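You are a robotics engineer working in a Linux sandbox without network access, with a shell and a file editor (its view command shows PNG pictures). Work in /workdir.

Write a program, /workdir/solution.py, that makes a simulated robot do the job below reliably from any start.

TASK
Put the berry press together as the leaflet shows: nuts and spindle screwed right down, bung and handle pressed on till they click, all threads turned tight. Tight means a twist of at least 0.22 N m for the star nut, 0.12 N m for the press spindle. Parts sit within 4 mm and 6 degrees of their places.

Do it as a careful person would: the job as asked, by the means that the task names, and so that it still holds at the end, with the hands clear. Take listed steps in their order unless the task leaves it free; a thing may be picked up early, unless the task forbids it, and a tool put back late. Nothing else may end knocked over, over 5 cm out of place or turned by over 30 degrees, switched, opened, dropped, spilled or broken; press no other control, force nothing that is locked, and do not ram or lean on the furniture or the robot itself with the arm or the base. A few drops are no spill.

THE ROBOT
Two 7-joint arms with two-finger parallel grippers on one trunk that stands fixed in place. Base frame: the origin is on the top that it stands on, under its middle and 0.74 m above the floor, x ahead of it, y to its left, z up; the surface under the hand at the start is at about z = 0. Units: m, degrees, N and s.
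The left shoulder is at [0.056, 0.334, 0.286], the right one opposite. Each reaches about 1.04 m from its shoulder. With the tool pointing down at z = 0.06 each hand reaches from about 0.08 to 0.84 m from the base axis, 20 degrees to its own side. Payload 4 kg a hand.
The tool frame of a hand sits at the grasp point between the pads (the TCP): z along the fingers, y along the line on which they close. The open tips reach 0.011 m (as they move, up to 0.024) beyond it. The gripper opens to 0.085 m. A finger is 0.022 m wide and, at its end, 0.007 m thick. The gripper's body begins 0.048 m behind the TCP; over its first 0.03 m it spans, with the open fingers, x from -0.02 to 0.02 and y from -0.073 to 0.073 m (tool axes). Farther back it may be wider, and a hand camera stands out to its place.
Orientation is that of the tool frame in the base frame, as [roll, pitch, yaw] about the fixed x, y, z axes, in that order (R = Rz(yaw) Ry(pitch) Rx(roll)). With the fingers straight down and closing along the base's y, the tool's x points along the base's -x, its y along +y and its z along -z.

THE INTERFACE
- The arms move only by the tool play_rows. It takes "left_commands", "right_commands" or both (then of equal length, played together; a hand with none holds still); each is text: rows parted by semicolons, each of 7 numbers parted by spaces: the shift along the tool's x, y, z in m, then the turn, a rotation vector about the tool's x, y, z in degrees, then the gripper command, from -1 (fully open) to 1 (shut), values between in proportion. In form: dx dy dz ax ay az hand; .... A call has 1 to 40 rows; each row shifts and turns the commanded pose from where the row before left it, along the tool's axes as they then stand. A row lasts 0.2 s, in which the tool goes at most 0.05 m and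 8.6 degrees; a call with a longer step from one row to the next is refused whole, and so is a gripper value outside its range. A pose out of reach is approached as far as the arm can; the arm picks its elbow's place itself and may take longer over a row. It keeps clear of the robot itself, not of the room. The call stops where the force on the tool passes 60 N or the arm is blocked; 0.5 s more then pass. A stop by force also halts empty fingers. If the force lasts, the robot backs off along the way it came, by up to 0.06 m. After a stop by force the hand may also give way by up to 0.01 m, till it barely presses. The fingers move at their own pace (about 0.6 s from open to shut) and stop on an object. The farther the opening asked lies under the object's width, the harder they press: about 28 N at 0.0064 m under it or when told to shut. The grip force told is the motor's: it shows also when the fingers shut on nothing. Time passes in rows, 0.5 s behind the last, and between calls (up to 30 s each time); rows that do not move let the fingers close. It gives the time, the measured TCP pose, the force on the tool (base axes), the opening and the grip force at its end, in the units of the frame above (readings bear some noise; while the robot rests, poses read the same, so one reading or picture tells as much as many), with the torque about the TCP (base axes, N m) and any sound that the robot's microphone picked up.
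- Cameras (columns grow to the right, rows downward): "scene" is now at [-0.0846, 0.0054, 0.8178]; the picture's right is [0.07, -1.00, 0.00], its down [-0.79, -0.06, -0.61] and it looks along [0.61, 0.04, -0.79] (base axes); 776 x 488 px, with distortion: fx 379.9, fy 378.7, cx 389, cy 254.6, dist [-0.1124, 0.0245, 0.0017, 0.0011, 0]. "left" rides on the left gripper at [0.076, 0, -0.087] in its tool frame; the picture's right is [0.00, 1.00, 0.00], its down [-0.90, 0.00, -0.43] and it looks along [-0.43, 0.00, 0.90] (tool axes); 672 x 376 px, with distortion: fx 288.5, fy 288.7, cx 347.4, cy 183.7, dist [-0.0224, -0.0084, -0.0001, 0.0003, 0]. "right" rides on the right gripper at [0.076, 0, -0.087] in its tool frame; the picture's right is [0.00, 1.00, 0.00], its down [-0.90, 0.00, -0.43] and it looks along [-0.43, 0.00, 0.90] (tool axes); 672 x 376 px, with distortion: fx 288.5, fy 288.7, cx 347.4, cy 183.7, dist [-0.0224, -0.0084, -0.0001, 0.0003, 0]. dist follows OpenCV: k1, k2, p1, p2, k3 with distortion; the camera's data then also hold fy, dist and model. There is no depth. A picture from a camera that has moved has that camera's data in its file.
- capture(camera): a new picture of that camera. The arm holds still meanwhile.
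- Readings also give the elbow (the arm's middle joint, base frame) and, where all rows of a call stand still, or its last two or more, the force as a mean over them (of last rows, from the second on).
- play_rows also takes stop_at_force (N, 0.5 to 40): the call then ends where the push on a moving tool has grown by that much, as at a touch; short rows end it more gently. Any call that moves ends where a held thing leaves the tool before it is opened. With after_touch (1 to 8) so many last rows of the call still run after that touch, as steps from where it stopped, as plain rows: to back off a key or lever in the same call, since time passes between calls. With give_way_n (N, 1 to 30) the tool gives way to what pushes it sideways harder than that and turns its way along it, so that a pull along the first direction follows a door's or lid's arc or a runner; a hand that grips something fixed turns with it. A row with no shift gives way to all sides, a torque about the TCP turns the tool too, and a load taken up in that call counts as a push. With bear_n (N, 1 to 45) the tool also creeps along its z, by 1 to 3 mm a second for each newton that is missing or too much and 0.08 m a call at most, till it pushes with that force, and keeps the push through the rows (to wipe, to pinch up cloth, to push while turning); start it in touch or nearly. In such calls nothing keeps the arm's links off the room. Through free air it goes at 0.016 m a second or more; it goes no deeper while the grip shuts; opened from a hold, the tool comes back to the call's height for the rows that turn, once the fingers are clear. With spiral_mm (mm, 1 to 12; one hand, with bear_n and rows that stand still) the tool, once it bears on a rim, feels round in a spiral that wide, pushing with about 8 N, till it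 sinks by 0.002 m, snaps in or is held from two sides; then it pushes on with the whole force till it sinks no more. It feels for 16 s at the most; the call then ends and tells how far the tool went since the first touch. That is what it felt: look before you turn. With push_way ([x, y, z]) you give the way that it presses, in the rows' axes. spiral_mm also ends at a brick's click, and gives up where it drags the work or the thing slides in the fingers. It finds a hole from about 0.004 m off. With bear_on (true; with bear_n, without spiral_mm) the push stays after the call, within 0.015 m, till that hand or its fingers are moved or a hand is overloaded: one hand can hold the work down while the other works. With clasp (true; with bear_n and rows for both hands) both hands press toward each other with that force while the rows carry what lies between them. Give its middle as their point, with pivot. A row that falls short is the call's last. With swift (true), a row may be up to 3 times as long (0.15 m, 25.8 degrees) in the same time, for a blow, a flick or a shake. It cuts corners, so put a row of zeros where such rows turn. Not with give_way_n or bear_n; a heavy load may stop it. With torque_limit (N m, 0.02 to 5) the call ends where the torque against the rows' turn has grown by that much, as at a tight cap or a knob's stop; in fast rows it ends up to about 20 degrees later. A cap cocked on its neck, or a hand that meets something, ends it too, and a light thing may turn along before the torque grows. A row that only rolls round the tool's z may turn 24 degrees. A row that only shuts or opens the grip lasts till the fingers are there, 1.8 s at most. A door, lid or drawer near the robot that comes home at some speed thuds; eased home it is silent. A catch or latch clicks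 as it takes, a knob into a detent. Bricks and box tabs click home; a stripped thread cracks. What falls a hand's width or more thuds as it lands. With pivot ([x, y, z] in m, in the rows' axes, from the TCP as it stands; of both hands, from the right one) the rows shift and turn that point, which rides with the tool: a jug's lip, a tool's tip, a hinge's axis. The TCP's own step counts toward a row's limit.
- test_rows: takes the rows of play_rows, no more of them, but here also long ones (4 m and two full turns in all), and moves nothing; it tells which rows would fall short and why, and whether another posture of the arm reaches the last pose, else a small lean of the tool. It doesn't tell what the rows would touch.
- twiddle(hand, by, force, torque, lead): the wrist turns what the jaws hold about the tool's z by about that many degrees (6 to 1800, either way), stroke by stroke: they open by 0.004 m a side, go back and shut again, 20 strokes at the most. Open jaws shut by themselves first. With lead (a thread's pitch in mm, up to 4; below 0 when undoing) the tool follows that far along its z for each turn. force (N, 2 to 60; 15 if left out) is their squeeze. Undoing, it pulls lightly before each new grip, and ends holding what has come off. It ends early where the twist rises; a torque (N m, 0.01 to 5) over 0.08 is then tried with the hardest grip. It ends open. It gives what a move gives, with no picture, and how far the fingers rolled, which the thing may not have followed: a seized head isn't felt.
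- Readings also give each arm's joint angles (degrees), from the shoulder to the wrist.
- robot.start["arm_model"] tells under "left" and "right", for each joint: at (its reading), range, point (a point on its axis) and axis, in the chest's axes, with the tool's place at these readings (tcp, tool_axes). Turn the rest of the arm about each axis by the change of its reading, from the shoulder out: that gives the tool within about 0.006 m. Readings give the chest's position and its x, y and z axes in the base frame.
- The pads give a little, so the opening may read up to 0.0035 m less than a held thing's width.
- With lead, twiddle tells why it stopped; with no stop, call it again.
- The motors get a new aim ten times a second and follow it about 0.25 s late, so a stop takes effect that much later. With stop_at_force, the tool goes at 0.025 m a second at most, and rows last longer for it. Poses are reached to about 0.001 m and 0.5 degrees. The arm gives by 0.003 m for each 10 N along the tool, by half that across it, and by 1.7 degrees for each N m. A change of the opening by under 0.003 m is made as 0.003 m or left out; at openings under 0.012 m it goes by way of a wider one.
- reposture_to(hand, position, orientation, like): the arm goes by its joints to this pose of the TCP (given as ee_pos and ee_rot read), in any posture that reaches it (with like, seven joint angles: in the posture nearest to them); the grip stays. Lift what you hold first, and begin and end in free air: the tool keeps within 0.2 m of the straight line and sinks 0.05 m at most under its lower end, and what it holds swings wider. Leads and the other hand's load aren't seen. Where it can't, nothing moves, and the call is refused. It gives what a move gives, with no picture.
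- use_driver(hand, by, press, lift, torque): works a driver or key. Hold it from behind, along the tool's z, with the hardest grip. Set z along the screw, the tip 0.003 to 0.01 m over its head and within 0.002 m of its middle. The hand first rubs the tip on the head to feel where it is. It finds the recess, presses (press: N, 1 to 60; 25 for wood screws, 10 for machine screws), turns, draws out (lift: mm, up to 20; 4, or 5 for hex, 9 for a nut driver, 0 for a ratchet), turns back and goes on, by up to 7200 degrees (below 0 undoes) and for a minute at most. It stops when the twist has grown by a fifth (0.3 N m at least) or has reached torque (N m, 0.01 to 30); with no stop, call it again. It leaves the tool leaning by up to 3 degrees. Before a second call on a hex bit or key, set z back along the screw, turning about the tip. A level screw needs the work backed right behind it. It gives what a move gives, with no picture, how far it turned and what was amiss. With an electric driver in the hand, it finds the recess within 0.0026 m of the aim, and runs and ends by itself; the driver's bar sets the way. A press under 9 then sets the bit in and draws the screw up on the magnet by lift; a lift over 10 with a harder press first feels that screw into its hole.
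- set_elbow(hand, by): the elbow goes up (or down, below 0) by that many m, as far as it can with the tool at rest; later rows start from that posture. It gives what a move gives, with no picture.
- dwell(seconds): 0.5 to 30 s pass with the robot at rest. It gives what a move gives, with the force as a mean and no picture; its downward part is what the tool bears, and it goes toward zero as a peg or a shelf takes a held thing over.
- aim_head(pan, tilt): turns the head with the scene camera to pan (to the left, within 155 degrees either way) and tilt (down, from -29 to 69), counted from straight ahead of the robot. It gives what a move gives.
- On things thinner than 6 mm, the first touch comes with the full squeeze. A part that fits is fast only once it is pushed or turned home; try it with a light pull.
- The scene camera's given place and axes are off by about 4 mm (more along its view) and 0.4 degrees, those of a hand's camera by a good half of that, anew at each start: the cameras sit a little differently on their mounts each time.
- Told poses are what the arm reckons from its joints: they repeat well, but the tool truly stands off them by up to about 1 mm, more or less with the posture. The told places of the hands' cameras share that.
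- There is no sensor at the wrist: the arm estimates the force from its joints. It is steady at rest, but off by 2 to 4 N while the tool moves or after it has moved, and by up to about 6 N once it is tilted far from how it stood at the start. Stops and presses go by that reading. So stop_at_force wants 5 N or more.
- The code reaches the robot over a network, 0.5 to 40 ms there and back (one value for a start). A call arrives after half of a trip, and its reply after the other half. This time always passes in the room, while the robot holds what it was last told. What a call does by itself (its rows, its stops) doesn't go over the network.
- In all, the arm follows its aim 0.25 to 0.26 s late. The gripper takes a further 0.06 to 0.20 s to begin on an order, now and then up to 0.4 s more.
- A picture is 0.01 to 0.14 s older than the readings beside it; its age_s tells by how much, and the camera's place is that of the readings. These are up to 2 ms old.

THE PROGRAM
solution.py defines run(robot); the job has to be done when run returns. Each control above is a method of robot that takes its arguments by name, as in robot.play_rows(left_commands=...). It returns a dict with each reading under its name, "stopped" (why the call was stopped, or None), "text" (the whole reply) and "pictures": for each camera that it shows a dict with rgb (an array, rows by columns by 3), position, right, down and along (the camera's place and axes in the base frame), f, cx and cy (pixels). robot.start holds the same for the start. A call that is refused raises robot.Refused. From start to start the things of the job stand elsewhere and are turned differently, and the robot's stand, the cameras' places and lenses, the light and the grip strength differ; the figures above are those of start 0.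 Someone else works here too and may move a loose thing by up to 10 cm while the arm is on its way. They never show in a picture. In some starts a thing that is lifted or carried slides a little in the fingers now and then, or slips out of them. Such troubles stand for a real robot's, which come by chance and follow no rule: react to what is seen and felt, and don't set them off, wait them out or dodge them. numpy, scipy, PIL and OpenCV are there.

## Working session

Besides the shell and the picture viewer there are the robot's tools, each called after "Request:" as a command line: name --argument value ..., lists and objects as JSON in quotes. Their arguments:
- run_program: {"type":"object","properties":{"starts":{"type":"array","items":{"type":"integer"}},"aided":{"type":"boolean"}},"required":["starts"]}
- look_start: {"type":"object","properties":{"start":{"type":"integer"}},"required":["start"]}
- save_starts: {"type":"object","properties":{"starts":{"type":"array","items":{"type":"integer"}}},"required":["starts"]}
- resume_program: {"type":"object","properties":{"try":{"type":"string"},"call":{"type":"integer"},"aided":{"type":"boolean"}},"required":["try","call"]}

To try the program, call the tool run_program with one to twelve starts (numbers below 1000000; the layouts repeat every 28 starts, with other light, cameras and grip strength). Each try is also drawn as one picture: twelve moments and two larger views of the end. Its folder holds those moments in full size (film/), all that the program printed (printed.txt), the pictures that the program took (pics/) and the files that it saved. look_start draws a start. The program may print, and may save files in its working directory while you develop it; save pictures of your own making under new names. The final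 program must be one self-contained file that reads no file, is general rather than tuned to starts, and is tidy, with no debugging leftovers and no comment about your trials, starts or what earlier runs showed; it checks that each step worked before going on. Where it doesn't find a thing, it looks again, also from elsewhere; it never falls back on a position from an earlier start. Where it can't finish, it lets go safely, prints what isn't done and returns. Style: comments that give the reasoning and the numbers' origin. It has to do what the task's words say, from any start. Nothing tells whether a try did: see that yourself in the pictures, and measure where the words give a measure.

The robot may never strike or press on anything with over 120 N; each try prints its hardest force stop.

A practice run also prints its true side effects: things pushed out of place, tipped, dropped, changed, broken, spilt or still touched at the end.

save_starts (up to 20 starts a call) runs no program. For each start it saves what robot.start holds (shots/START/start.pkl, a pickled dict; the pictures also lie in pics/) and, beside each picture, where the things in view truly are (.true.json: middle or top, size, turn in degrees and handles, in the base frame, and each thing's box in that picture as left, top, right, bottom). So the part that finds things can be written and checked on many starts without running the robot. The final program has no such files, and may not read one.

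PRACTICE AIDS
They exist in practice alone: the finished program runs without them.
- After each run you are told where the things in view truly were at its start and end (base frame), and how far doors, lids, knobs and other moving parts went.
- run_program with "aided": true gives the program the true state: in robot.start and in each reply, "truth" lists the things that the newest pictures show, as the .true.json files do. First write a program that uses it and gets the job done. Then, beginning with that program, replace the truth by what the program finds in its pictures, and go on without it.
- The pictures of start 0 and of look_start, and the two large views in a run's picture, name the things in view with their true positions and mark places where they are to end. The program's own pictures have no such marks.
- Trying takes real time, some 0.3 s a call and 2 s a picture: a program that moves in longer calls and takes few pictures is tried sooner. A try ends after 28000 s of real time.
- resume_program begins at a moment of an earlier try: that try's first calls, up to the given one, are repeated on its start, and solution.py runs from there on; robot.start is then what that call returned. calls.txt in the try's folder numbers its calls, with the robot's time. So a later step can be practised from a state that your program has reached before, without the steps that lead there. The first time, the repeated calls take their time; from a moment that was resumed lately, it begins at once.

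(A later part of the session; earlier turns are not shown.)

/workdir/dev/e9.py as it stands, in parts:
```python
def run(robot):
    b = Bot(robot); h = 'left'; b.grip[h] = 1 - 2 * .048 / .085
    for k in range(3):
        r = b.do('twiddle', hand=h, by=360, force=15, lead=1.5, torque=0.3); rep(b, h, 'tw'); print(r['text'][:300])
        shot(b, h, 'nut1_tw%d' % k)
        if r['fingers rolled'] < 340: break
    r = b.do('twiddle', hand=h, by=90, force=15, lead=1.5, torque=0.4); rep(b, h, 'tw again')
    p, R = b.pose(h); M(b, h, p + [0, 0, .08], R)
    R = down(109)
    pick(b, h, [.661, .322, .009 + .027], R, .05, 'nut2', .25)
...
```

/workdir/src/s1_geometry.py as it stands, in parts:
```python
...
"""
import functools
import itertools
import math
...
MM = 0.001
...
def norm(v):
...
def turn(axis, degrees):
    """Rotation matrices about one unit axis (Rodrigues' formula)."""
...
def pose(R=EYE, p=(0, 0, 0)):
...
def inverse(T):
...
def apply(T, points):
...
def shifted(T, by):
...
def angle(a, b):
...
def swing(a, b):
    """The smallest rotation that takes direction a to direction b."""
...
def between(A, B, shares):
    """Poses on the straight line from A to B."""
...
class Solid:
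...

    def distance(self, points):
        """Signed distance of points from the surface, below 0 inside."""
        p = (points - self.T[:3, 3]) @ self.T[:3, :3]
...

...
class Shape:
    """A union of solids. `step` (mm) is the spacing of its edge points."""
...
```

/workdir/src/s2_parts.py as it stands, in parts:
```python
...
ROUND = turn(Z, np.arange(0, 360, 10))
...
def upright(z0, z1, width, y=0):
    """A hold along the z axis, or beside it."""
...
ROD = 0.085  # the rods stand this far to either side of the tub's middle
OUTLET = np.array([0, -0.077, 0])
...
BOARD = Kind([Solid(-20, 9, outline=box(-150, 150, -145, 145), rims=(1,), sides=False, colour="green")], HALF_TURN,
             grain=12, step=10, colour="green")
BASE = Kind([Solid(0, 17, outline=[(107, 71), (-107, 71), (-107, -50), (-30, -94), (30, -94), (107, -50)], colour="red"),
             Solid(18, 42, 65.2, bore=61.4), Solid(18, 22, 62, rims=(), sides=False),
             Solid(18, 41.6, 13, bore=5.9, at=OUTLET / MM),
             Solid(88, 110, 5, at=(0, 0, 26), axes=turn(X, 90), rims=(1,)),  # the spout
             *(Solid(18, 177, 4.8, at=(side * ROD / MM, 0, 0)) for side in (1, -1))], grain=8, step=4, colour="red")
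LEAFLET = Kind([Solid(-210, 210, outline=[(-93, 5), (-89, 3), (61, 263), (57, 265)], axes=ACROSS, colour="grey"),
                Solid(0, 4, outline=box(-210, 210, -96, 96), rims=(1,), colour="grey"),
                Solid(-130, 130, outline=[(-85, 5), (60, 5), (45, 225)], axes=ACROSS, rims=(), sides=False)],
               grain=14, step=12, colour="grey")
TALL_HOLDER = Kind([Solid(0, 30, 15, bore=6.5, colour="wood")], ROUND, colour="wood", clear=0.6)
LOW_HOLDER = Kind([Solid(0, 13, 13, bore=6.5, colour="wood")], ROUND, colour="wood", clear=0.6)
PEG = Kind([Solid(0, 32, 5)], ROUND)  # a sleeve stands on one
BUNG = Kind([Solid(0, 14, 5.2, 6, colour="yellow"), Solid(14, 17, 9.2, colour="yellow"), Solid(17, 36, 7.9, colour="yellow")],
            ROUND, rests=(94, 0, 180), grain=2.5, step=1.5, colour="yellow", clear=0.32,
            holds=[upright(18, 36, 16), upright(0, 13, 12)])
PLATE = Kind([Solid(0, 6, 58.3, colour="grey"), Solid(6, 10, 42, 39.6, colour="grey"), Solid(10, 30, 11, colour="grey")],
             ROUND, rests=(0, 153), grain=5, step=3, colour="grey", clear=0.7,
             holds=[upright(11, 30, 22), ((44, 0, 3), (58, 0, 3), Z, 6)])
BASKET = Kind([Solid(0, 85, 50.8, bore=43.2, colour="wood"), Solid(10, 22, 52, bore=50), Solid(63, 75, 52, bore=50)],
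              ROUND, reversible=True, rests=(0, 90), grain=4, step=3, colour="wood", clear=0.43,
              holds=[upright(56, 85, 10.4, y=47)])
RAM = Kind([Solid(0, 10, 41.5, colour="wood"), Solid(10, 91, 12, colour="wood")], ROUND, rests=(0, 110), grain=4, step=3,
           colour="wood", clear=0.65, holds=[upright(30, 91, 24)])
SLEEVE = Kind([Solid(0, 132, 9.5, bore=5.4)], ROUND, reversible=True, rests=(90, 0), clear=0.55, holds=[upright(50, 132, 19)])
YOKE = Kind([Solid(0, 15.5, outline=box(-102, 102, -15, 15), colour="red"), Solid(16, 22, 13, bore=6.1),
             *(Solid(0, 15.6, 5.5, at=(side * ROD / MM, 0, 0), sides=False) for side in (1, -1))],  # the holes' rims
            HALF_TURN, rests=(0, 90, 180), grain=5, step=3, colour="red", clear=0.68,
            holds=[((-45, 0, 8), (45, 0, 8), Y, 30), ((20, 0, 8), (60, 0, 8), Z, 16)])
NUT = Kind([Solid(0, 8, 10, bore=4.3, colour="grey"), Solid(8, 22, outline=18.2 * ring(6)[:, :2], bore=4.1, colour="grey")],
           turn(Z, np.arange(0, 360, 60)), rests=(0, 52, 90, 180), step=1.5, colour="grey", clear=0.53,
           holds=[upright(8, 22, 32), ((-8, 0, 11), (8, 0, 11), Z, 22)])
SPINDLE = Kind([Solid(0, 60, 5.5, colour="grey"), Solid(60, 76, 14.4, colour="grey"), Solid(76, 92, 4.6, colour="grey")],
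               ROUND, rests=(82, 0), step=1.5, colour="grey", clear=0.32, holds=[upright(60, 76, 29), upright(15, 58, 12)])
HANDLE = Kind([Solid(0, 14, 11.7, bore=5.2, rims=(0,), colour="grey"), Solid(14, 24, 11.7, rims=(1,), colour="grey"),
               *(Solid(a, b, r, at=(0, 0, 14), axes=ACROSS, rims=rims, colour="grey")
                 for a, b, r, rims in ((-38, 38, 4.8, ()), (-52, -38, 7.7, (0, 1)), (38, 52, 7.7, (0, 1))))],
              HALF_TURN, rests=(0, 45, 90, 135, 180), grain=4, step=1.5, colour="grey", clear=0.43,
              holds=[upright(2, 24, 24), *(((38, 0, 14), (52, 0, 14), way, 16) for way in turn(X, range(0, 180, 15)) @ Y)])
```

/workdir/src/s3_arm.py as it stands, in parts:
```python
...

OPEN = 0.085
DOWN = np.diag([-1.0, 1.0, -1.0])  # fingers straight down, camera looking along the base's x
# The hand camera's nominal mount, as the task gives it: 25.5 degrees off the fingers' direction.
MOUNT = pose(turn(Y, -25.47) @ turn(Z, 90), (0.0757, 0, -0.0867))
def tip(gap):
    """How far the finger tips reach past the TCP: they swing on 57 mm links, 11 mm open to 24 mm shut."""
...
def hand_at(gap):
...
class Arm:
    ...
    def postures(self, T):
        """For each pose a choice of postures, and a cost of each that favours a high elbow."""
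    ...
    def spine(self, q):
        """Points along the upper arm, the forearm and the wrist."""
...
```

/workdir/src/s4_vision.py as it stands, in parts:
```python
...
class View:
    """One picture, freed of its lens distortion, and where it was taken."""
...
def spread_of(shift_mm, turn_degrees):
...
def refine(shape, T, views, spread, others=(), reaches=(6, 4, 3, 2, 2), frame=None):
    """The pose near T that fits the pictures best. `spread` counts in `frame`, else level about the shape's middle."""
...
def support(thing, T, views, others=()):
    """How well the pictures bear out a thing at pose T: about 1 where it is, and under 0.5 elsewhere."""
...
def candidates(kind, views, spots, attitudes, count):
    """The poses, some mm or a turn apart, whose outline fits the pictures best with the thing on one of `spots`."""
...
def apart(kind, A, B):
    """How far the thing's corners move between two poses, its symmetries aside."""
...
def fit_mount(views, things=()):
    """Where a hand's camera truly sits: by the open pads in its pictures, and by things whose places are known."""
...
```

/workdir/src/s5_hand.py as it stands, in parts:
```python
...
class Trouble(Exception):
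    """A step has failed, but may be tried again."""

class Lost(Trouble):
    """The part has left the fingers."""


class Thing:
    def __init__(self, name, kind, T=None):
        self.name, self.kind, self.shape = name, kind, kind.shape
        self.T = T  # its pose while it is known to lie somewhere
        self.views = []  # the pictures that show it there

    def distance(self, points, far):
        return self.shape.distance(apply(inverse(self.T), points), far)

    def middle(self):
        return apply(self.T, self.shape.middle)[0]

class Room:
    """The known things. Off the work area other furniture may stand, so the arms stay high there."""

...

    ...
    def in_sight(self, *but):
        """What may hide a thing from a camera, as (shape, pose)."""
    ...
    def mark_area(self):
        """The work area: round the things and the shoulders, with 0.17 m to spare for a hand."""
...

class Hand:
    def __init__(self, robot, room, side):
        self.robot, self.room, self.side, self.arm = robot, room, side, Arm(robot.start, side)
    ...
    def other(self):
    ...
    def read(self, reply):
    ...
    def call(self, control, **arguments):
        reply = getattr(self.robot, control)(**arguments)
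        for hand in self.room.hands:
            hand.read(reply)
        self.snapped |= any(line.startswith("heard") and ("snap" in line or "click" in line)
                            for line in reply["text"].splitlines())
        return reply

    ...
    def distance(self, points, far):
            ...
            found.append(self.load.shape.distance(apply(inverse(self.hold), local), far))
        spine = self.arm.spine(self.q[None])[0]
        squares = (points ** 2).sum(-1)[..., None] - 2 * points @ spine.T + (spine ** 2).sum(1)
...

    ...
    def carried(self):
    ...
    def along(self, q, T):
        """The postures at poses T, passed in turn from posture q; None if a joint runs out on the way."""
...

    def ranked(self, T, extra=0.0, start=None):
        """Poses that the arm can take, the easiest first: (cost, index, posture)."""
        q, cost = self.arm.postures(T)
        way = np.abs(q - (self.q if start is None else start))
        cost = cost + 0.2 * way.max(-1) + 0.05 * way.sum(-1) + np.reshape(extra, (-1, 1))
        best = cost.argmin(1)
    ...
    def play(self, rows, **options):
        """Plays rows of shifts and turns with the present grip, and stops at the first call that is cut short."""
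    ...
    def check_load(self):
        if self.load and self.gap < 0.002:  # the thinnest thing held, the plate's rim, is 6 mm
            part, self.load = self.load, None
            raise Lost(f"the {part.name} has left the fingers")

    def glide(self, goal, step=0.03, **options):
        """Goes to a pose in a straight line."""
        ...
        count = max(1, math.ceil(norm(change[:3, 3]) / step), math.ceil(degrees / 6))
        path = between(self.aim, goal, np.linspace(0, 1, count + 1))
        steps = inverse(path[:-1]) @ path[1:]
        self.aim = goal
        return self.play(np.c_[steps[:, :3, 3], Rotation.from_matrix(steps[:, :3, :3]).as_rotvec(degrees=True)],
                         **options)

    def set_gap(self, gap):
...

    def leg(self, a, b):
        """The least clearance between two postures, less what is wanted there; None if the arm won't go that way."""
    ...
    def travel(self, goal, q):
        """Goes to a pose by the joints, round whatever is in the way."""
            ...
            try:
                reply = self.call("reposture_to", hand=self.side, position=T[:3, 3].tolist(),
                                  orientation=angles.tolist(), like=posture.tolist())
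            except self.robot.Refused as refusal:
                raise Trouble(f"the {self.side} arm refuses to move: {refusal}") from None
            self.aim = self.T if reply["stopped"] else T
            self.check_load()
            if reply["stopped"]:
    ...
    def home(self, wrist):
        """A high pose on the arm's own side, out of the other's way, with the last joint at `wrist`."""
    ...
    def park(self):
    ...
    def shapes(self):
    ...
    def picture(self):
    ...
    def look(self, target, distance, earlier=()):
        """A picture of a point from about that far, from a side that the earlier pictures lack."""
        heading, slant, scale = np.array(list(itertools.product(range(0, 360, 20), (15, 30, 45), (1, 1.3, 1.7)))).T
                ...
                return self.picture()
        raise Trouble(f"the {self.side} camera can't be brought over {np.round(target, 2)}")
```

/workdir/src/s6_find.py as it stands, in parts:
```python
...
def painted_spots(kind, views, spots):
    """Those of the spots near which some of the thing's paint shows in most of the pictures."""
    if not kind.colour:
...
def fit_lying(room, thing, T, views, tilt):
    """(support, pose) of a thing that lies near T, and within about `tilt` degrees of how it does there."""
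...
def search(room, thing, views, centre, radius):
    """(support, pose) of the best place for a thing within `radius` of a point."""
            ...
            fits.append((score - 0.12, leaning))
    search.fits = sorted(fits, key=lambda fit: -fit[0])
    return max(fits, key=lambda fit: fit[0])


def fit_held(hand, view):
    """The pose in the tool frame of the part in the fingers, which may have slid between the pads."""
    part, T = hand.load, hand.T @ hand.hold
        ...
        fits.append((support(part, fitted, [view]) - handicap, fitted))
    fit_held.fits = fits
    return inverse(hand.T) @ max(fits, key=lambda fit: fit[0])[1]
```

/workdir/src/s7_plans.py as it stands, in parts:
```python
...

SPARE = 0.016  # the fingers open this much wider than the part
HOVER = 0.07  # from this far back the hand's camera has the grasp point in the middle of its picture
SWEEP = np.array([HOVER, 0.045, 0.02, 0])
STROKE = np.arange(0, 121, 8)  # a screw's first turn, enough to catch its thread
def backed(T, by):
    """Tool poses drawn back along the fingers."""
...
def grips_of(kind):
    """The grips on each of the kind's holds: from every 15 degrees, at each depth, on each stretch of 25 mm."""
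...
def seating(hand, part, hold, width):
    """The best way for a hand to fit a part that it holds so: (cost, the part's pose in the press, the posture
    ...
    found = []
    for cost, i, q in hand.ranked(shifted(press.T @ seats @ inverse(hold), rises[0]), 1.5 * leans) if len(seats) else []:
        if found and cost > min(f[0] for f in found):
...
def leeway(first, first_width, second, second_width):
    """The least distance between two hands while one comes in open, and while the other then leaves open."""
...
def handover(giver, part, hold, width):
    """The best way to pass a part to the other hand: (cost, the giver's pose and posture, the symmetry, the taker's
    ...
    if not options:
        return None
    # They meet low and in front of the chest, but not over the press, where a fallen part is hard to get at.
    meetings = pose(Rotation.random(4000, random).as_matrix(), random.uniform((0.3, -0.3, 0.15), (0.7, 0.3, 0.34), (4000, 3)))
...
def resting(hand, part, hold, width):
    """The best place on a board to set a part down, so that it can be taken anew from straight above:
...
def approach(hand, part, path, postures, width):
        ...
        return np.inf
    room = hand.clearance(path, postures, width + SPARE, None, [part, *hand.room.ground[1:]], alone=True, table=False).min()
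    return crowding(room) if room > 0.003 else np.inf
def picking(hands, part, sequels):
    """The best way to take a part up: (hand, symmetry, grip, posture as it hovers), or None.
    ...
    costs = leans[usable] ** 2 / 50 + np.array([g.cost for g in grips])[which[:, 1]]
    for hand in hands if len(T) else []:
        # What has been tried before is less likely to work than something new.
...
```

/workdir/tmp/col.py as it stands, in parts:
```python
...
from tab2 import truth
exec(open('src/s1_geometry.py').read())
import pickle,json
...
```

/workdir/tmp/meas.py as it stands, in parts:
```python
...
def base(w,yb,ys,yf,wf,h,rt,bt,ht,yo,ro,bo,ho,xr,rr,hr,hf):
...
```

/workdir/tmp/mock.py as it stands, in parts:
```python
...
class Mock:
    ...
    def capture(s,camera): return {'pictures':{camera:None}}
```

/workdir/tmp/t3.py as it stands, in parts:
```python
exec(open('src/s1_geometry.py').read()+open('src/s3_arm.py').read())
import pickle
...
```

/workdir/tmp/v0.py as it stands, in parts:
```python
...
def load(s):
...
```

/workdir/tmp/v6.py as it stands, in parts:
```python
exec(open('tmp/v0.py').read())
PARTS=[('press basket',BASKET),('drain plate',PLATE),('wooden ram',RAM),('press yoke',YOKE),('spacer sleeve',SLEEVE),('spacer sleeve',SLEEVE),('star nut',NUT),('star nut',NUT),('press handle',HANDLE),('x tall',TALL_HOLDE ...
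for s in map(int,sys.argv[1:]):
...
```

```bash
cd /workdir; python - <<'EOF'
p='src/s7_plans.py'; s=open(p).read()
s=s.replace("[part, *hand.room.ground[1:]], alone=True, table=False)","[part, *hand.room.ground], alone=True)")
open(p,'w').write(s)

p='src/s5_hand.py'; s=open(p).read()
s=s.replace("""        self.T = T  # its pose while it is known to lie somewhere
        self.views = []  # the pictures that show it there
""","""        self.T = T  # its pose while it is known to lie somewhere
""")
s=s.replace("""class Room:
""",'''class Part(Thing):
    """A thing that is to be fitted to the press, over the point `place` (mm) of its base.

    The heights (mm) are those of its underside, found by touch: `seat` when it is home, `touch` where a light push
    takes it, `entry` where it would stand if it missed its hole or rod. `lean` is how far from upright the hand may
    be. A screw has a `lead` (mm a turn) and is tightened to `twist` (N m); a push fit `snaps`.
    """

    def __init__(self, name, kind, press, place, seat, touch, entry, lean=30, lead=0, twist=0, snaps=False):
        super().__init__(name, kind)
        self.press, self.seat = press, pose(p=np.array([*place, seat]) * MM)
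        self.touch, self.entry = (touch - seat) * MM, (entry - seat) * MM
        self.lean, self.lead, self.twist, self.snaps = lean, lead, twist, snaps
        self.last = None  # where it was last known to be
        self.tried = []  # the hands and their orientations with which it has been grasped

    def above(self):
        """How far over its seat it clears the whole press."""
        return self.press.shape.high[2] + 0.02 - self.seat[2, 3]

    def offset(self, T):
        """How far a pose is from the seat: sideways, upward, and in degrees of tilt."""
        poses = inverse(self.press.T @ self.seat) @ T @ self.kind.symmetries
        nearest = poses[poses[:, 2, 2].argmax()]
        return norm(nearest[:2, 3]), nearest[2, 3], angle(nearest[:3, 2], Z)


class Room:
''')
s=s.replace("""        reply = getattr(self.robot, control)(**arguments)
""","""        try:
            reply = getattr(self.robot, control)(**arguments)
        except self.robot.Refused as refusal:
            raise Trouble(f"the {self.side} arm refuses: {refusal}") from None
""")
s=s.replace("""            try:
                reply = self.call("reposture_to", hand=self.side, position=T[:3, 3].tolist(),
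                                  orientation=angles.tolist(), like=posture.tolist())
            except self.robot.Refused as refusal:
                raise Trouble(f"the {self.side} arm refuses to move: {refusal}") from None
""","""            reply = self.call("reposture_to", hand=self.side, position=T[:3, 3].tolist(), orientation=angles.tolist(),
                              like=posture.tolist())
""")
s=s.replace('''    def distance(self, points, far):
        """Distance of points from this hand, its arm and what it holds."""
        local = apply(inverse(self.T), points)
''','''    def distance(self, points, far, stance=None):
        """Distance of points from this hand, its arm and what it holds: as they are, or at a (pose, posture)."""
        T, q = stance or (self.T, self.q)
        local = apply(inverse(T), points)
''')
s=s.replace("spine = self.arm.spine(self.q[None])[0]","spine = self.arm.spine(q[None])[0]")
s=s.replace('''    def ranked(self, T, extra=0.0, start=None):
        """Poses that the arm can take, the easiest first: (cost, index, posture)."""
        q, cost = self.arm.postures(T)
        way = np.abs(q - (self.q if start is None else start))
''','''    def ranked(self, T, extra):
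        """Those of the poses that the arm can take, the easiest first: (cost with `extra`, index, posture)."""
        if not len(T):
            return []
        q, cost = self.arm.postures(T)
        way = np.abs(q - self.q)
''')
s=s.replace("""            part, self.load = self.load, None
            raise Lost(f"the {part.name} has left the fingers")
""","""            self.load.last, self.load = (self.T @ self.hold)[:3, 3], None
            raise Lost("it has left the fingers")
""")
s=s.replace('''    def leg(self, a, b):''','''    def close_on(self, part, grip):
        """Shuts the fingers, and takes the part as held if they stop at its width. The pads give by up to 3.5 mm."""
        self.set_gap(0)
        if not -0.0045 < self.gap - grip.width < 0.004:
            raise Trouble(f"the fingers have closed to {self.gap / MM:.0f} mm, not {grip.width / MM:.0f}")
        self.load, self.grip, self.hold, part.T = part, grip, inverse(grip.T), None

    def let_go(self, width):
        self.load = None
        self.set_gap(width + SPARE)

    def leg(self, a, b):''')
open(p,'w').write(s)

p='src/s7_plans.py'; s=open(p).read()
s=s.replace("1.5 * leans) if len(seats) else []:","1.5 * leans):").replace("for hand in hands if len(T) else []:","for hand in hands:")
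s=s.replace("SPARE = 0.016  # the fingers open this much wider than the part\n","")
open(p,'w').write(s)
p='src/s3_arm.py'; s=open(p).read()
s=s.replace("OPEN = 0.085\n","OPEN = 0.085\nSPARE = 0.016  # the fingers open this much wider than a part\n")
open(p,'w').write(s)

p='src/s1_geometry.py'; s=open(p).read()
s=s.replace("import functools\n","import copy\nimport functools\n")
s=s.replace('''    def distance(self, points):
        """Signed distance of points from the surface, below 0 inside."""''','''    def moved(self, T):
        solid = copy.copy(self)
        solid.T = T @ self.T
        return solid

    def distance(self, points):
        """Signed distance of points from the surface, below 0 inside."""''')
open(p,'w').write(s)

p='src/s6_find.py'; s=open(p).read()
s=s.replace('''def fit_held(hand, view):''','''def fit_seated(room, part, views):
    """(support, pose) of a part on its way into its seat, or home."""
    seat, others = part.press.T @ part.seat, room.in_sight(part)
    spots = seat[:3, 3] + np.outer(np.arange(0, part.entry + 0.004, 0.002), Z)
    spins = pose(seat[:3, :3] @ (ROUND if len(part.kind.spins) < len(ROUND) else EYE[None]))
    fits = []
    for handicap, T in zip((0, 0.1, 0.1), candidates(part.kind, views, spots[:1], spins, 1) + candidates(part.kind, views, spots, spins, 2)):
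        T = refine(part.shape, T, views, spread_of((0.7, 0.7, 1.5), (1, 1, 5)), others, (4, 3, 2, 2))
        fits.append((support(part, T, views, others) - handicap, T))
    return max(fits, key=lambda fit: fit[0])


def fit_held(hand, view):''')
s=s.replace('''    """The pose in the tool frame of the part in the fingers, which may have slid between the pads."""''','''    """(support, pose in the tool frame) of the part in the fingers, which may have slid between the pads."""''')
s=s.replace('''    fit_held.fits = fits
    return inverse(hand.T) @ max(fits, key=lambda fit: fit[0])[1]
''','''    score, T = max(fits, key=lambda fit: fit[0])
    return score, inverse(hand.T) @ T
''')
s=s.replace("    search.fits = sorted(fits, key=lambda fit: -fit[0])\n","")
open(p,'w').write(s)
p='src/s2_parts.py'; s=open(p).read()
s=s.replace("holds=[upright(2, 24, 24), *","holds=[upright(8, 24, 24), *")
open(p,'w').write(s)
EOF
cat > src/s8_job.py <<'EOF'


# ---------------------------------------------------------------------------------------------------
# The job.

DOUBTFUL, FOUND, SURE = 0.4, 0.6, 0.8  # levels of support
TOUCH = 7  # N: well over the 4 N by which the force reading is off in motion
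STILL = np.zeros((2, 6))


class Job:
    def __init__(self, robot):
        self.robot, self.room = robot, Room()
        self.hands = [Hand(robot, self.room, side) for side in ("left", "right")]
        self.press = press = Thing("base", BASE)  # its shape grows as parts are fitted
        rods = (ROD / MM, 0), (-ROD / MM, 0)
        # The leaflet's steps. The twists are well over the 0.22 and 0.12 N m asked for, since the arm only
        # estimates them, and well under the 0.7 N m at which the loose base turns along.
        self.todo = [Part("bung", BUNG, press, OUTLET[:2] / MM, 28, 35, 42, lean=0, snaps=True),
                     Part("drain plate", PLATE, press, (0, 0), 22, 22, 42),
                     Part("basket", BASKET, press, (0, 0), 28.5, 28.5, 32),
                     Part("ram", RAM, press, (0, 0), 52.5, 52.5, 113.5),
                     *(Part("sleeve", SLEEVE, press, rod, 18, 18, 177) for rod in rods),
                     Part("yoke", YOKE, press, (0, 0), 150, 150, 177),
                     *(Part("star nut", NUT, press, rod, 166, 174.6, 177, lean=0, lead=1.5, twist=0.36) for rod in rods),
                     Part("spindle", SPINDLE, press, (0, 0), 144, 165.6, 172, lean=0, lead=4, twist=0.24),
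                     Part("handle", HANDLE, press, (0, 0), 220, 225, 236, lean=0, snaps=True)]

    # Looking

    def look(self, target, distance, earlier=()):
        """A picture by the nearer of the empty hands, in a list that is empty if neither gets there."""
        for hand in sorted((h for h in self.hands if not h.load), key=lambda h: norm(h.arm.shoulder - target)):
            hand.other.park()
            view = hand.look(target, distance, earlier)
            if view:
                return [view]
        return []

    def site(self, centre, radius, count):
        """Pictures of a place from several sides, with the place: (views, centre, radius)."""
        views = []
        for _ in range(count):
            views += self.look(centre, 0.2 + 0.6 * radius, views)
        return views, centre, radius

    def find(self, thing, sites):
        """Sets a thing's pose, if it is at one of the sites. A doubtful match gets a closer look."""
        thing.T = None
        fits = [(*search(self.room, thing, *site), site[0]) for site in sites if site[0]]
        score, T, views = max(fits, key=lambda fit: fit[0], default=(0, None, []))
        for _ in range(2):
            if DOUBTFUL < score < SURE:
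                middle = apply(T, thing.shape.middle)[0]
                views = self.look(middle, 0.16 + 0.6 * thing.shape.size, views) + views[:2]
                score, T = search(self.room, thing, views, middle, 6 * thing.kind.grain)
        thing.T = T if score > FOUND else None
        return score > FOUND

    def locate(self, thing, hint):
        """Looks for a thing round a point, and then all over the work area, the nearest places first."""
        hint = np.array([hint[0], hint[1], 0.02])
        grid = hint + np.mgrid[-5:6, -5:6, 0:1].reshape(3, -1).T * 0.16
        for centre in sorted(grid[self.room.area.distance(grid) < -0.03], key=lambda centre: norm(centre - hint)):
            site = self.site(centre, 0.15 + thing.shape.size / 4, 3 if norm(centre - hint) < 0.01 else 2)
            if thing in self.todo and site[0] and norm((self.press.T @ thing.seat)[:2, 3] - centre[:2]) < 0.12:
                score, thing.T = fit_seated(self.room, thing, site[0])
                if score > FOUND:
                    return True
            if self.find(thing, [site]):
                return True
        return False

    def survey(self):
        """Calibrates the hands' cameras and finds everything, the tall things first."""
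        room, press = self.room, self.press
        overview = [View(self.robot.start["pictures"]["scene"])]
        for hand in self.hands:
            views = [hand.picture()]
            hand.park()
            views.append(hand.picture())
            hand.mount = fit_mount(views)
            overview += views
        overview.append(View(self.robot.capture(camera="scene")["pictures"]["scene"]))
        boards, middle = [Thing("board", BOARD) for _ in range(2)], np.array([0.5, 0, 0])
        room.things += [Thing("leaflet", LEAFLET), press]
        room.ground += boards
        for thing in room.things + boards:
            if not self.find(thing, [(overview, middle, 0.6)]) and not self.locate(thing, middle):
                raise Trouble(f"the {thing.name} is nowhere to be seen")
        room.unknown = 0.16  # a sleeve that stands on a board
        room.mark_area()

        sites = [self.site(board.T[:3, 3], 0.3, 3) for board in boards]
        # The pads alone can't tell a camera's turn from its shift; the base seen from several sides can.
        views = []
        for hand in self.hands:
            hand.other.park()
            own = []
            for _ in range(3):
                own += filter(None, [hand.look(press.T[:3, 3] + 0.02 * Z, 0.3, own)])
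            views += own
        if not self.find(press, [(views, press.middle(), 0.12)]):
            raise Trouble("the base isn't where it was seen")
        for _ in range(3):
            for hand in {view.hand for view in views}:
                hand.mount = fit_mount([view for view in views if view.hand is hand], [press])
            press.T = refine(press.shape, press.T, views, spread_of((2, 2, 0.3), (0.05, 0.05, 1)), room.in_sight(press))
        for thing in room.placed([room.ground[0], press]):
            thing.T = fit_lying(room, thing, thing.T, views + sites[0][0] + sites[1][0], 0.1)[1]

        # Large and plain things first: a small model may fit on a piece of a larger thing, but not the reverse.
        order = BASKET, PLATE, RAM, YOKE, SLEEVE, NUT, HANDLE, TALL_HOLDER, LOW_HOLDER, SPINDLE, BUNG
        holders, hint = [Thing("holder", TALL_HOLDER), Thing("holder", LOW_HOLDER)], middle
        for thing in sorted(self.todo + holders, key=lambda thing: order.index(thing.kind)):
            room.things.append(thing)
            if self.find(thing, sites) or thing in self.todo and self.locate(thing, hint):
                hint = thing.middle()
            elif thing in self.todo:
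                raise Trouble(f"the {thing.name} is nowhere to be seen")
        room.unknown = -1.0
        room.mark_area()

    # Handling

    def confirm(self, hand, part):
        """Refits a part by a picture from just before it; it may have been moved, or been seen wrongly from afar."""
        view, others = hand.picture(), self.room.in_sight(part)
        T = refine(part.shape, part.T, [view], spread_of((2, 2, 0.7), (1.5, 1.5, 6)), others, (9, 6, 4, 2, 2))
        score, part.last = support(part, T, [view], others), part.middle()
        rival, R = search(self.room, part, [view], part.last, 0.012 if score > FOUND else 0.12)
        if score > max(FOUND, rival - 0.1) or rival > FOUND and apart(part.kind, T, R) < 0.004:
            part.T = T
            return
        part.T = R if rival > SURE else None
        raise Trouble("it doesn't lie as it was seen before")

    def reach_in(self, hand, part, grip, T):
        """Goes straight in with the open hand and closes it on a part at pose T; backs out if that fails."""
        goal = T @ grip.T
        try:
            hand.glide(backed(goal, 0.05))
            if hand.glide(goal, 0.004, stop_at_force=TOUCH)["stopped"]:
                if norm(hand.T[:3, 3] - goal[:3, 3]) > 0.004:
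                    raise Trouble("the fingers have met something on their way to it")
                hand.glide(backed(hand.aim, 0.001))
            hand.close_on(part, grip)
        except Trouble:
            hand.let_go(grip.width)
            hand.glide(backed(goal, HOVER))
            raise

    def grasp(self, part, sequels):
        """Closes the best suited hand on a part that lies somewhere, and returns that hand."""
        plan = picking(self.hands, part, sequels)
        if plan is None:
            part.last, part.T = part.middle(), None
            raise Trouble("no hand can get at it")
        hand, symmetry, grip, q = plan
        part.T = part.T @ symmetry
        hover = backed(part.T @ grip.T, HOVER)
        part.tried.append((hand, hover[:3, :3]))
        hand.other.park()
        hand.set_gap(grip.width + SPARE)
        hand.travel(hover, q)
        self.confirm(hand, part)
        T, part.T = part.T, None
        self.reach_in(hand, part, grip, T)
        if part.kind is SLEEVE and abs(T[2, 2]) > 0.9 and part.offset(T)[0] > 0.01:
            self.room.things.append(Thing("peg", PEG, pose(p=apply(T, part.shape.middle)[0] - part.shape.middle)))
        return hand

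    def clear_of_press(self, hand):
        """Draws a hand straight up, if it is down between the press's parts."""
        points = np.r_[hand_at(hand.gap)[0].points, hand.carried() if hand.load else np.zeros((0, 3))]
        rise = self.press.shape.high[2] + 0.02 - apply(hand.T, points)[:, 2].min()
        if rise > 0.01 and norm((hand.T[:3, 3] - self.press.T[:3, 3])[:2]) < 0.11:
            hand.glide(shifted(hand.aim, rise * Z), 0.005, stop_at_force=20)

    def refit_hold(self, hand):
        """Takes a picture, and by it how the part sits in the fingers now."""
        view = hand.picture()
        hand.hold = fit_held(hand, view)[1]
        return view

    def pass_over(self, giver, plan):
        _, meeting, posture, symmetry, grip, q = plan
        taker, part, width = giver.other, giver.load, giver.grip.width
        taker.park()
        giver.travel(meeting, posture)
        self.refit_hold(giver)
        T = giver.T @ giver.hold @ symmetry
        if leeway(giver.T, width, T @ grip.T, grip.width) < 0.001:
            raise Trouble("it has slid in the fingers")
        taker.set_gap(grip.width + SPARE)
        taker.travel(backed(T @ grip.T, HOVER), q)
        # Each arm is off by up to 1 mm, so the taker goes by its own camera.
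        T = refine(part.shape, T, [taker.picture()], spread_of(1.2, 1), giver.shapes())
        giver.check_load()
        self.reach_in(taker, part, grip, T)
        giver.let_go(width)
        giver.glide(backed(giver.aim, HOVER), 0.01)
        giver.park()

    def put_down(self, hand):
        part, width = hand.load, hand.grip.width
        plan = resting(hand, part, hand.hold, width)
        if plan is None:
            raise Trouble("there is no place to set it down")
        _, T, q = plan
        hand.other.park()
        hand.travel(shifted(T, HOVER * Z) @ inverse(hand.hold), q)
        self.refit_hold(hand)
        hand.glide(shifted(T, 0.012 * Z) @ inverse(hand.hold))
        hand.glide(shifted(T, -0.003 * Z) @ inverse(hand.hold), 0.002, stop_at_force=TOUCH)
        hand.let_go(width)
        part.T = T
        hand.glide(backed(hand.aim, HOVER), 0.01)

    def fetch(self, part):
        """Gets a part into a hand that can fit it, and returns that hand with its seating."""
        for _ in range(4):
            hand = next((hand for hand in self.hands if hand.load), None)
            if hand is None:
                hand = self.grasp(part, ((0, seating), (150, handover), (300, resting)))
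                hand.glide(shifted(hand.aim, 0.06 * Z), 0.005, stop_at_force=20)  # clear of a peg or holder
                self.clear_of_press(hand)
            self.refit_hold(hand)
            if plan := seating(hand, part, hand.hold, hand.grip.width):
                return hand, plan
            if plan := handover(hand, part, hand.hold, hand.grip.width):
                self.pass_over(hand, plan)
            else:
                self.put_down(hand)
        raise Trouble("no grip on it suits its seat")

    # Fitting

    def refit_press(self, hand, view):
        """Refits the press, which may have crept or been moved, in the picture that also shows the part."""
        press = self.press
        others = self.room.in_sight(press) + [(hand.load.shape, hand.T @ hand.hold)]
        T = refine(press.shape, press.T, [view], spread_of((2, 2, 0.3), (0.05, 0.05, 1)), others)
        if support(press, T, [view], others) > DOUBTFUL:
            press.T = T
            return
        self.clear_of_press(hand)
        T = press.T
        if not self.locate(press, press.middle()):
            press.T = T
        raise Trouble("the press isn't where it was")

    def insert(self, hand, plan):
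        """Brings the part over its seat and down until it rests there; checks by the depth that it went in."""
        part, press, (_, seat, q) = hand.load, self.press, plan

        def tool(rise):
            return shifted(press.T @ seat, rise * Z) @ inverse(hand.hold)

        def blocked():
            return part.offset(hand.T @ hand.hold)[1] - part.touch > 0.004 and not hand.snapped

        hand.other.park()
        hand.travel(tool(part.above()), q)
        for rise in part.above(), part.entry + 0.012:
            hand.glide(tool(rise), 0.005, stop_at_force=10)
            self.refit_press(hand, self.refit_hold(hand))
        hand.glide(tool(part.entry + 0.01))
        hand.snapped = False
        hand.glide(tool(-0.004), 0.002, stop_at_force=TOUCH)
        if blocked():
            hand.play(STILL, bear_n=8, spiral_mm=4, push_way=(-hand.T[2, :3]).tolist())
            if blocked():
                raise Trouble("it doesn't go in")

    def press_home(self, hand):
        """Pushes ever harder until the part snaps in; push fits take up to 30 N."""
        for force in (15, 23, 31, 39):
            if not hand.snapped:
                hand.play(STILL, bear_n=force, push_way=(-hand.T[2, :3]).tolist())
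        if not hand.snapped:
            raise Trouble("it doesn't click")

    def screw_home(self, hand):
        """Starts the thread while the part is still held, then turns it by strokes until it is tight."""
        part, grip = hand.load, hand.grip
        height = part.offset(hand.T @ hand.hold)[1]
        expected = 360 * min(height, part.touch) / (part.lead * MM)
        # The first stroke goes round the part's axis, which may lie beside the tool's.
        path = hand.hold @ pose(turn(Z, -STROKE)) @ inverse(hand.hold)
        hand.play(STILL, bear_n=4)
        hand.play(rows_along(path), bear_n=4)
        hand.let_go(grip.width)
        turned, stops = STROKE[-1], 0
        while stops < 2:  # a second stop shows that the first was no false alarm
            if turned > expected + 900:
                raise Trouble("it turns without getting tight")
            # The hand drifts as it twiddles, so it is set on the thread's axis anew before each go.
            rise = max(0, min(height, part.touch) - turned / 360 * part.lead * MM)
            T = hand.T @ inverse(grip.T)
            hand.glide(pose(swing(T[:3, 2], Z) @ T[:3, :3], (self.press.T @ part.seat)[:3, 3] + rise * Z) @ grip.T)
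            reply = hand.twiddle(60 if stops else 720, part.twist, part.lead)
            turned += reply["fingers rolled"]
            if "on nothing" in reply["text"]:
                raise Trouble("it is gone from between the fingers")
            stops = stops + 1 if "twist at the wrist rose" in reply["text"] else 0
        if turned < 0.6 * expected:
            hand.twiddle(-turned - 120, part.twist, -part.lead)
            raise Trouble("its thread has bound early")

    def verify(self, part, views):
        """Checks in pictures that a part is home, and makes it a piece of the press."""
        press, part.last = self.press, (self.press.T @ part.seat)[:3, 3]
        for again in (True, True, False):
            score, T = fit_seated(self.room, part, views)
            sideways, height, tilt = part.offset(T)
            if score > DOUBTFUL and max(sideways, abs(height)) < 0.003 and tilt < 5:
                placed = pose(turn(Z, math.degrees(math.atan2(*(inverse(press.T) @ T)[1::-1, 0]))), part.seat[:3, 3])
                press.shape = Shape(press.shape.solids + [solid.moved(placed) for solid in part.shape.solids], press.shape.step / MM)
                part.T = None
                return
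            if again:
                views = views + self.look(apply(T, part.shape.middle)[0], 0.2 + part.shape.size, views)
        part.T = T if score > FOUND else None
        raise Trouble("it doesn't show in its seat")

    def attempt(self, part):
        """One go at a step, from whatever state an earlier one has left."""
        started = False
        if not any(hand.load for hand in self.hands):
            if part.T is None and not self.locate(part, part.last):
                raise Missing("it is nowhere to be seen")
            sideways, height, tilt = part.offset(part.T)
            started = sideways < 0.004 and height < part.touch + 0.003 and tilt < 10
        if started and not (part.lead or part.snaps):
            return self.verify(part, self.site(part.middle(), 0.1, 2)[0])
        if started:
            hand = self.grasp(part, ((0, seating),))
            hand.snapped = False
        else:
            hand, plan = self.fetch(part)
            self.insert(hand, plan)
        part.last, width = (self.press.T @ part.seat)[:3, 3], hand.grip.width
        try:
            if part.snaps:
                self.press_home(hand)
            elif part.lead:
                self.screw_home(hand)
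        finally:
            hand.let_go(width)
        hand.glide(shifted(hand.aim, HOVER * Z), 0.01)
        view = hand.picture()
        self.clear_of_press(hand)
        self.verify(part, [view])

    def install(self, part):
        for _ in range(10):
            try:
                return self.attempt(part)
            except Trouble as trouble:
                print(f"The {part.name}: {trouble}.")
                for hand in self.hands:
                    with contextlib.suppress(Trouble):
                        self.clear_of_press(hand)
        raise Missing("it fails again and again")

    def finish(self):
        """Sets down what is still held and takes the hands away."""
        for hand in self.hands:
            with contextlib.suppress(Trouble):
                if hand.load:
                    self.clear_of_press(hand)
                    self.put_down(hand)
        for hand in self.hands:
            with contextlib.suppress(Trouble):
                hand.park()


def run(robot):
    job = Job(robot)
    try:
        job.survey()
        while job.todo:
            job.install(job.todo[0])
            del job.todo[0]
        print("The press is put together.")
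    except (Trouble, Missing) as reason:
        print(f"Stopped: {reason}. Not fitted: {', '.join(part.name for part in job.todo)}.")
    job.finish()
EOF
python - <<'EOF'
p='/workdir/src/s5_hand.py'; s=open(p).read()
s=s.replace('''class Lost(Trouble):
    """The part has left the fingers."""
''','''class Missing(Exception):
    """There is no use in trying again."""
''').replace('raise Lost("it has','raise Trouble("it has')
s=s.replace('''        path = between(self.aim, goal, np.linspace(0, 1, count + 1))
        steps = inverse(path[:-1]) @ path[1:]
        self.aim = goal
        return self.play(np.c_[steps[:, :3, 3], Rotation.from_matrix(steps[:, :3, :3]).as_rotvec(degrees=True)],
                         **options)
''','''        path, self.aim = between(self.aim, goal, np.linspace(0, 1, count + 1)), goal
        return self.play(rows_along(path), **options)
''')
s=s.replace('''class Hand:
''','''def rows_along(path):
    """The rows of shifts and turns that lead from each of the poses to the next."""
    steps = inverse(path[:-1]) @ path[1:]
    return np.c_[steps[:, :3, 3], Rotation.from_matrix(steps[:, :3, :3]).as_rotvec(degrees=True)]


class Hand:
''')
s=s.replace('''    def leg(self, a, b):''','''    def twiddle(self, degrees, twist, lead):
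        reply = self.call("twiddle", hand=self.side, by=float(degrees), force=15, torque=twist, lead=lead)
        self.aim, self.opening = self.T, self.gap
        return reply

    def leg(self, a, b):''')
s=s.replace('''        """A picture of a point from about that far, from a side that the earlier pictures lack."""''','''        """A picture of a point from about that far, from a side that the earlier pictures lack; or None."""''')
s=s.replace('''        raise Trouble(f"the {self.side} camera can't be brought over {np.round(target, 2)}")
''','''        return None
''')
open(p,'w').write(s)
p='/workdir/src/s1_geometry.py'; s=open(p).read()
s=s.replace("import copy\n","import contextlib\nimport copy\n")
open(p,'w').write(s)
EOF
python - <<'EOF'
import os; os.chdir('/workdir')
exec(open('tmp/v0.py').read())
for n,k in dict(BUNG=BUNG,PLATE=PLATE,BASKET=BASKET,RAM=RAM,SLEEVE=SLEEVE,YOKE=YOKE,NUT=NUT,SPINDLE=SPINDLE,HANDLE=HANDLE).items():
    t=time.time(); G=grips_of(k); 
    ax=[g for g in G if g.T[2,2]<-.99]
    print(n,len(G),f'{time.time()-t:.1f}s','axial:',[(round(g.T[0,3]*1e3),round((g.T[2,3]-tip(g.width))*1e3,1),round(g.cost)) for g in ax][:14])
    print('   leans',sorted({(round(g.width*1e3),round(angle(g.T[:3,2],-Z))) for g in G})[:40])
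EOF
```

```text
BUNG 145 0.7s axial: [(0, np.float64(18.5), 30), (0, np.float64(20.0), 33), (0, np.float64(23.0), 37), (5, np.float64(19.0), 41)]
   leans [(12, 60), (12, 75), (12, 90), (12, 105), (12, 120), (12, 135), (12, 150), (12, 165), (12, 180), (16, 0), (16, 15), (16, 30), (16, 45), (16, 60), (16, 75), (16, 90), (16, 105), (16, 120), (16, 135), (16, 150)]
PLATE 144 1.7s axial: [(0, np.float64(11.5), 29), (0, np.float64(13.0), 30), (0, np.float64(16.0), 34), (0, np.float64(18.0), 38)]
   leans [(6, 90), (22, 0), (22, 15), (22, 30), (22, 45), (22, 60), (22, 75)]
BASKET 90 3.2s axial: [(0, np.float64(56.0), 39), (0, np.float64(54.5), 39), (0, np.float64(53.0), 39), (0, np.float64(59.0), 40), (0, np.float64(69.0), 47), (0, np.float64(73.0), 54), (0, np.float64(76.0), 63), (0, np.float64(56.0), 39), (0, np.float64(54.5), 39), (0, np.float64(53.0), 39), (0, np.float64(59.0), 40), (0, np.float64(69.0), 47), (0, np.float64(73.0), 54), (0, np.float64(76.0), 63)]
   leans [(10, 0), (10, 15), (10, 30), (10, 45)]
RAM 193 2.1s axial: [(0, np.float64(49.0), 28), (0, np.float64(50.5), 29), (0, np.float64(52.0), 29), (0, np.float64(55.0), 30), (0, np.float64(56.5), 30), (0, np.float64(67.0), 34), (0, np.float64(71.0), 36), (0, np.float64(74.0), 40), (0, np.float64(76.5), 43)]
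   leans [(24, 0), (24, 15), (24, 30), (24, 45), (24, 60), (24, 75), (24, 90), (24, 105), (24, 120), (24, 135)]
SLEEVE 301 1.6s axial: [(0, np.float64(90.0), 35), (0, np.float64(92.5), 35), (0, np.float64(94.0), 36), (0, np.float64(97.0), 36), (0, np.float64(99.0), 37), (0, np.float64(100.5), 37), (0, np.float64(113.0), 43), (0, np.float64(117.0), 48), (0, np.float64(120.0), 54), (0, np.float64(122.5), 61)]
   leans [(19, 0), (19, 15), (19, 30), (19, 45), (19, 60), (19, 75), (19, 90), (19, 105), (19, 120), (19, 135), (19, 150)]
YOKE 618 11.9s axial: [(0, np.float64(-5.0), 25), (-2, np.float64(-5.0), 25), (0, np.float64(-1.0), 26), (-2, np.float64(-1.0), 26), (-18, np.float64(-5.0), 30), (0, np.float64(2.0), 30), (4, np.float64(2.0), 30), (-18, np.float64(-1.0), 31), (26, np.float64(-5.0), 32), (26, np.float64(-1.0), 33), (-16, np.float64(2.0), 34), (26, np.float64(2.0), 37), (0, np.float64(4.5), 40), (4, np.float64(4.5), 41)]
   leans [(16, 90), (30, 0), (30, 15), (30, 30), (30, 45), (30, 135), (30, 150), (30, 165), (30, 180)]
NUT 288 0.2s axial: [(0, np.float64(2.0), 30), (0, np.float64(4.5), 30), (0, np.float64(-1.0), 30), (0, np.float64(-3.0), 31)]
   leans [(22, 90), (32, 0), (32, 15), (32, 30), (32, 45), (32, 60), (32, 75), (32, 90), (32, 105), (32, 120), (32, 135), (32, 150), (32, 165), (32, 180)]
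SPINDLE 225 0.9s axial: [(0, np.float64(55.0), 34), (0, np.float64(56.5), 34), (0, np.float64(53.0), 34), (0, np.float64(58.0), 34)]
   leans [(12, 45), (12, 60), (12, 75), (12, 90), (12, 105), (12, 120), (12, 135), (12, 150), (12, 165), (12, 180), (29, 0), (29, 15), (29, 30), (29, 45), (29, 60), (29, 75), (29, 90), (29, 105), (29, 120), (29, 135), (29, 150)]
HANDLE 1922 8.0s axial: [(0, np.float64(3.0), 28), (0, np.float64(4.5), 29), (0, np.float64(1.0), 29), (0, np.float64(6.0), 29), (45, np.float64(1.0), 42), (45, np.float64(5.0), 43), (45, np.float64(8.0), 47), (45, np.float64(10.5), 58), (45, np.float64(1.0), 42), (45, np.float64(5.0), 43), (45, np.float64(8.0), 47), (45, np.float64(10.5), 58)]
   leans [(16, 0), (16, 15), (16, 21), (16, 30), (16, 33), (16, 41), (16, 45), (16, 47), (16, 52), (16, 60), (16, 61), (16, 64), (16, 69), (16, 75), (16, 76), (16, 77), (16, 79), (16, 83), (16, 86), (16, 90), (16, 94), (16, 97), (16, 101), (16, 103), (16, 104), (16, 105), (16, 111), (16, 116), (16, 119), (16, 120), (16, 128), (16, 133), (16, 135), (16, 139), (16, 147), (16, 150), (16, 159), (16, 165), (16, 180), (24, 0)]
```

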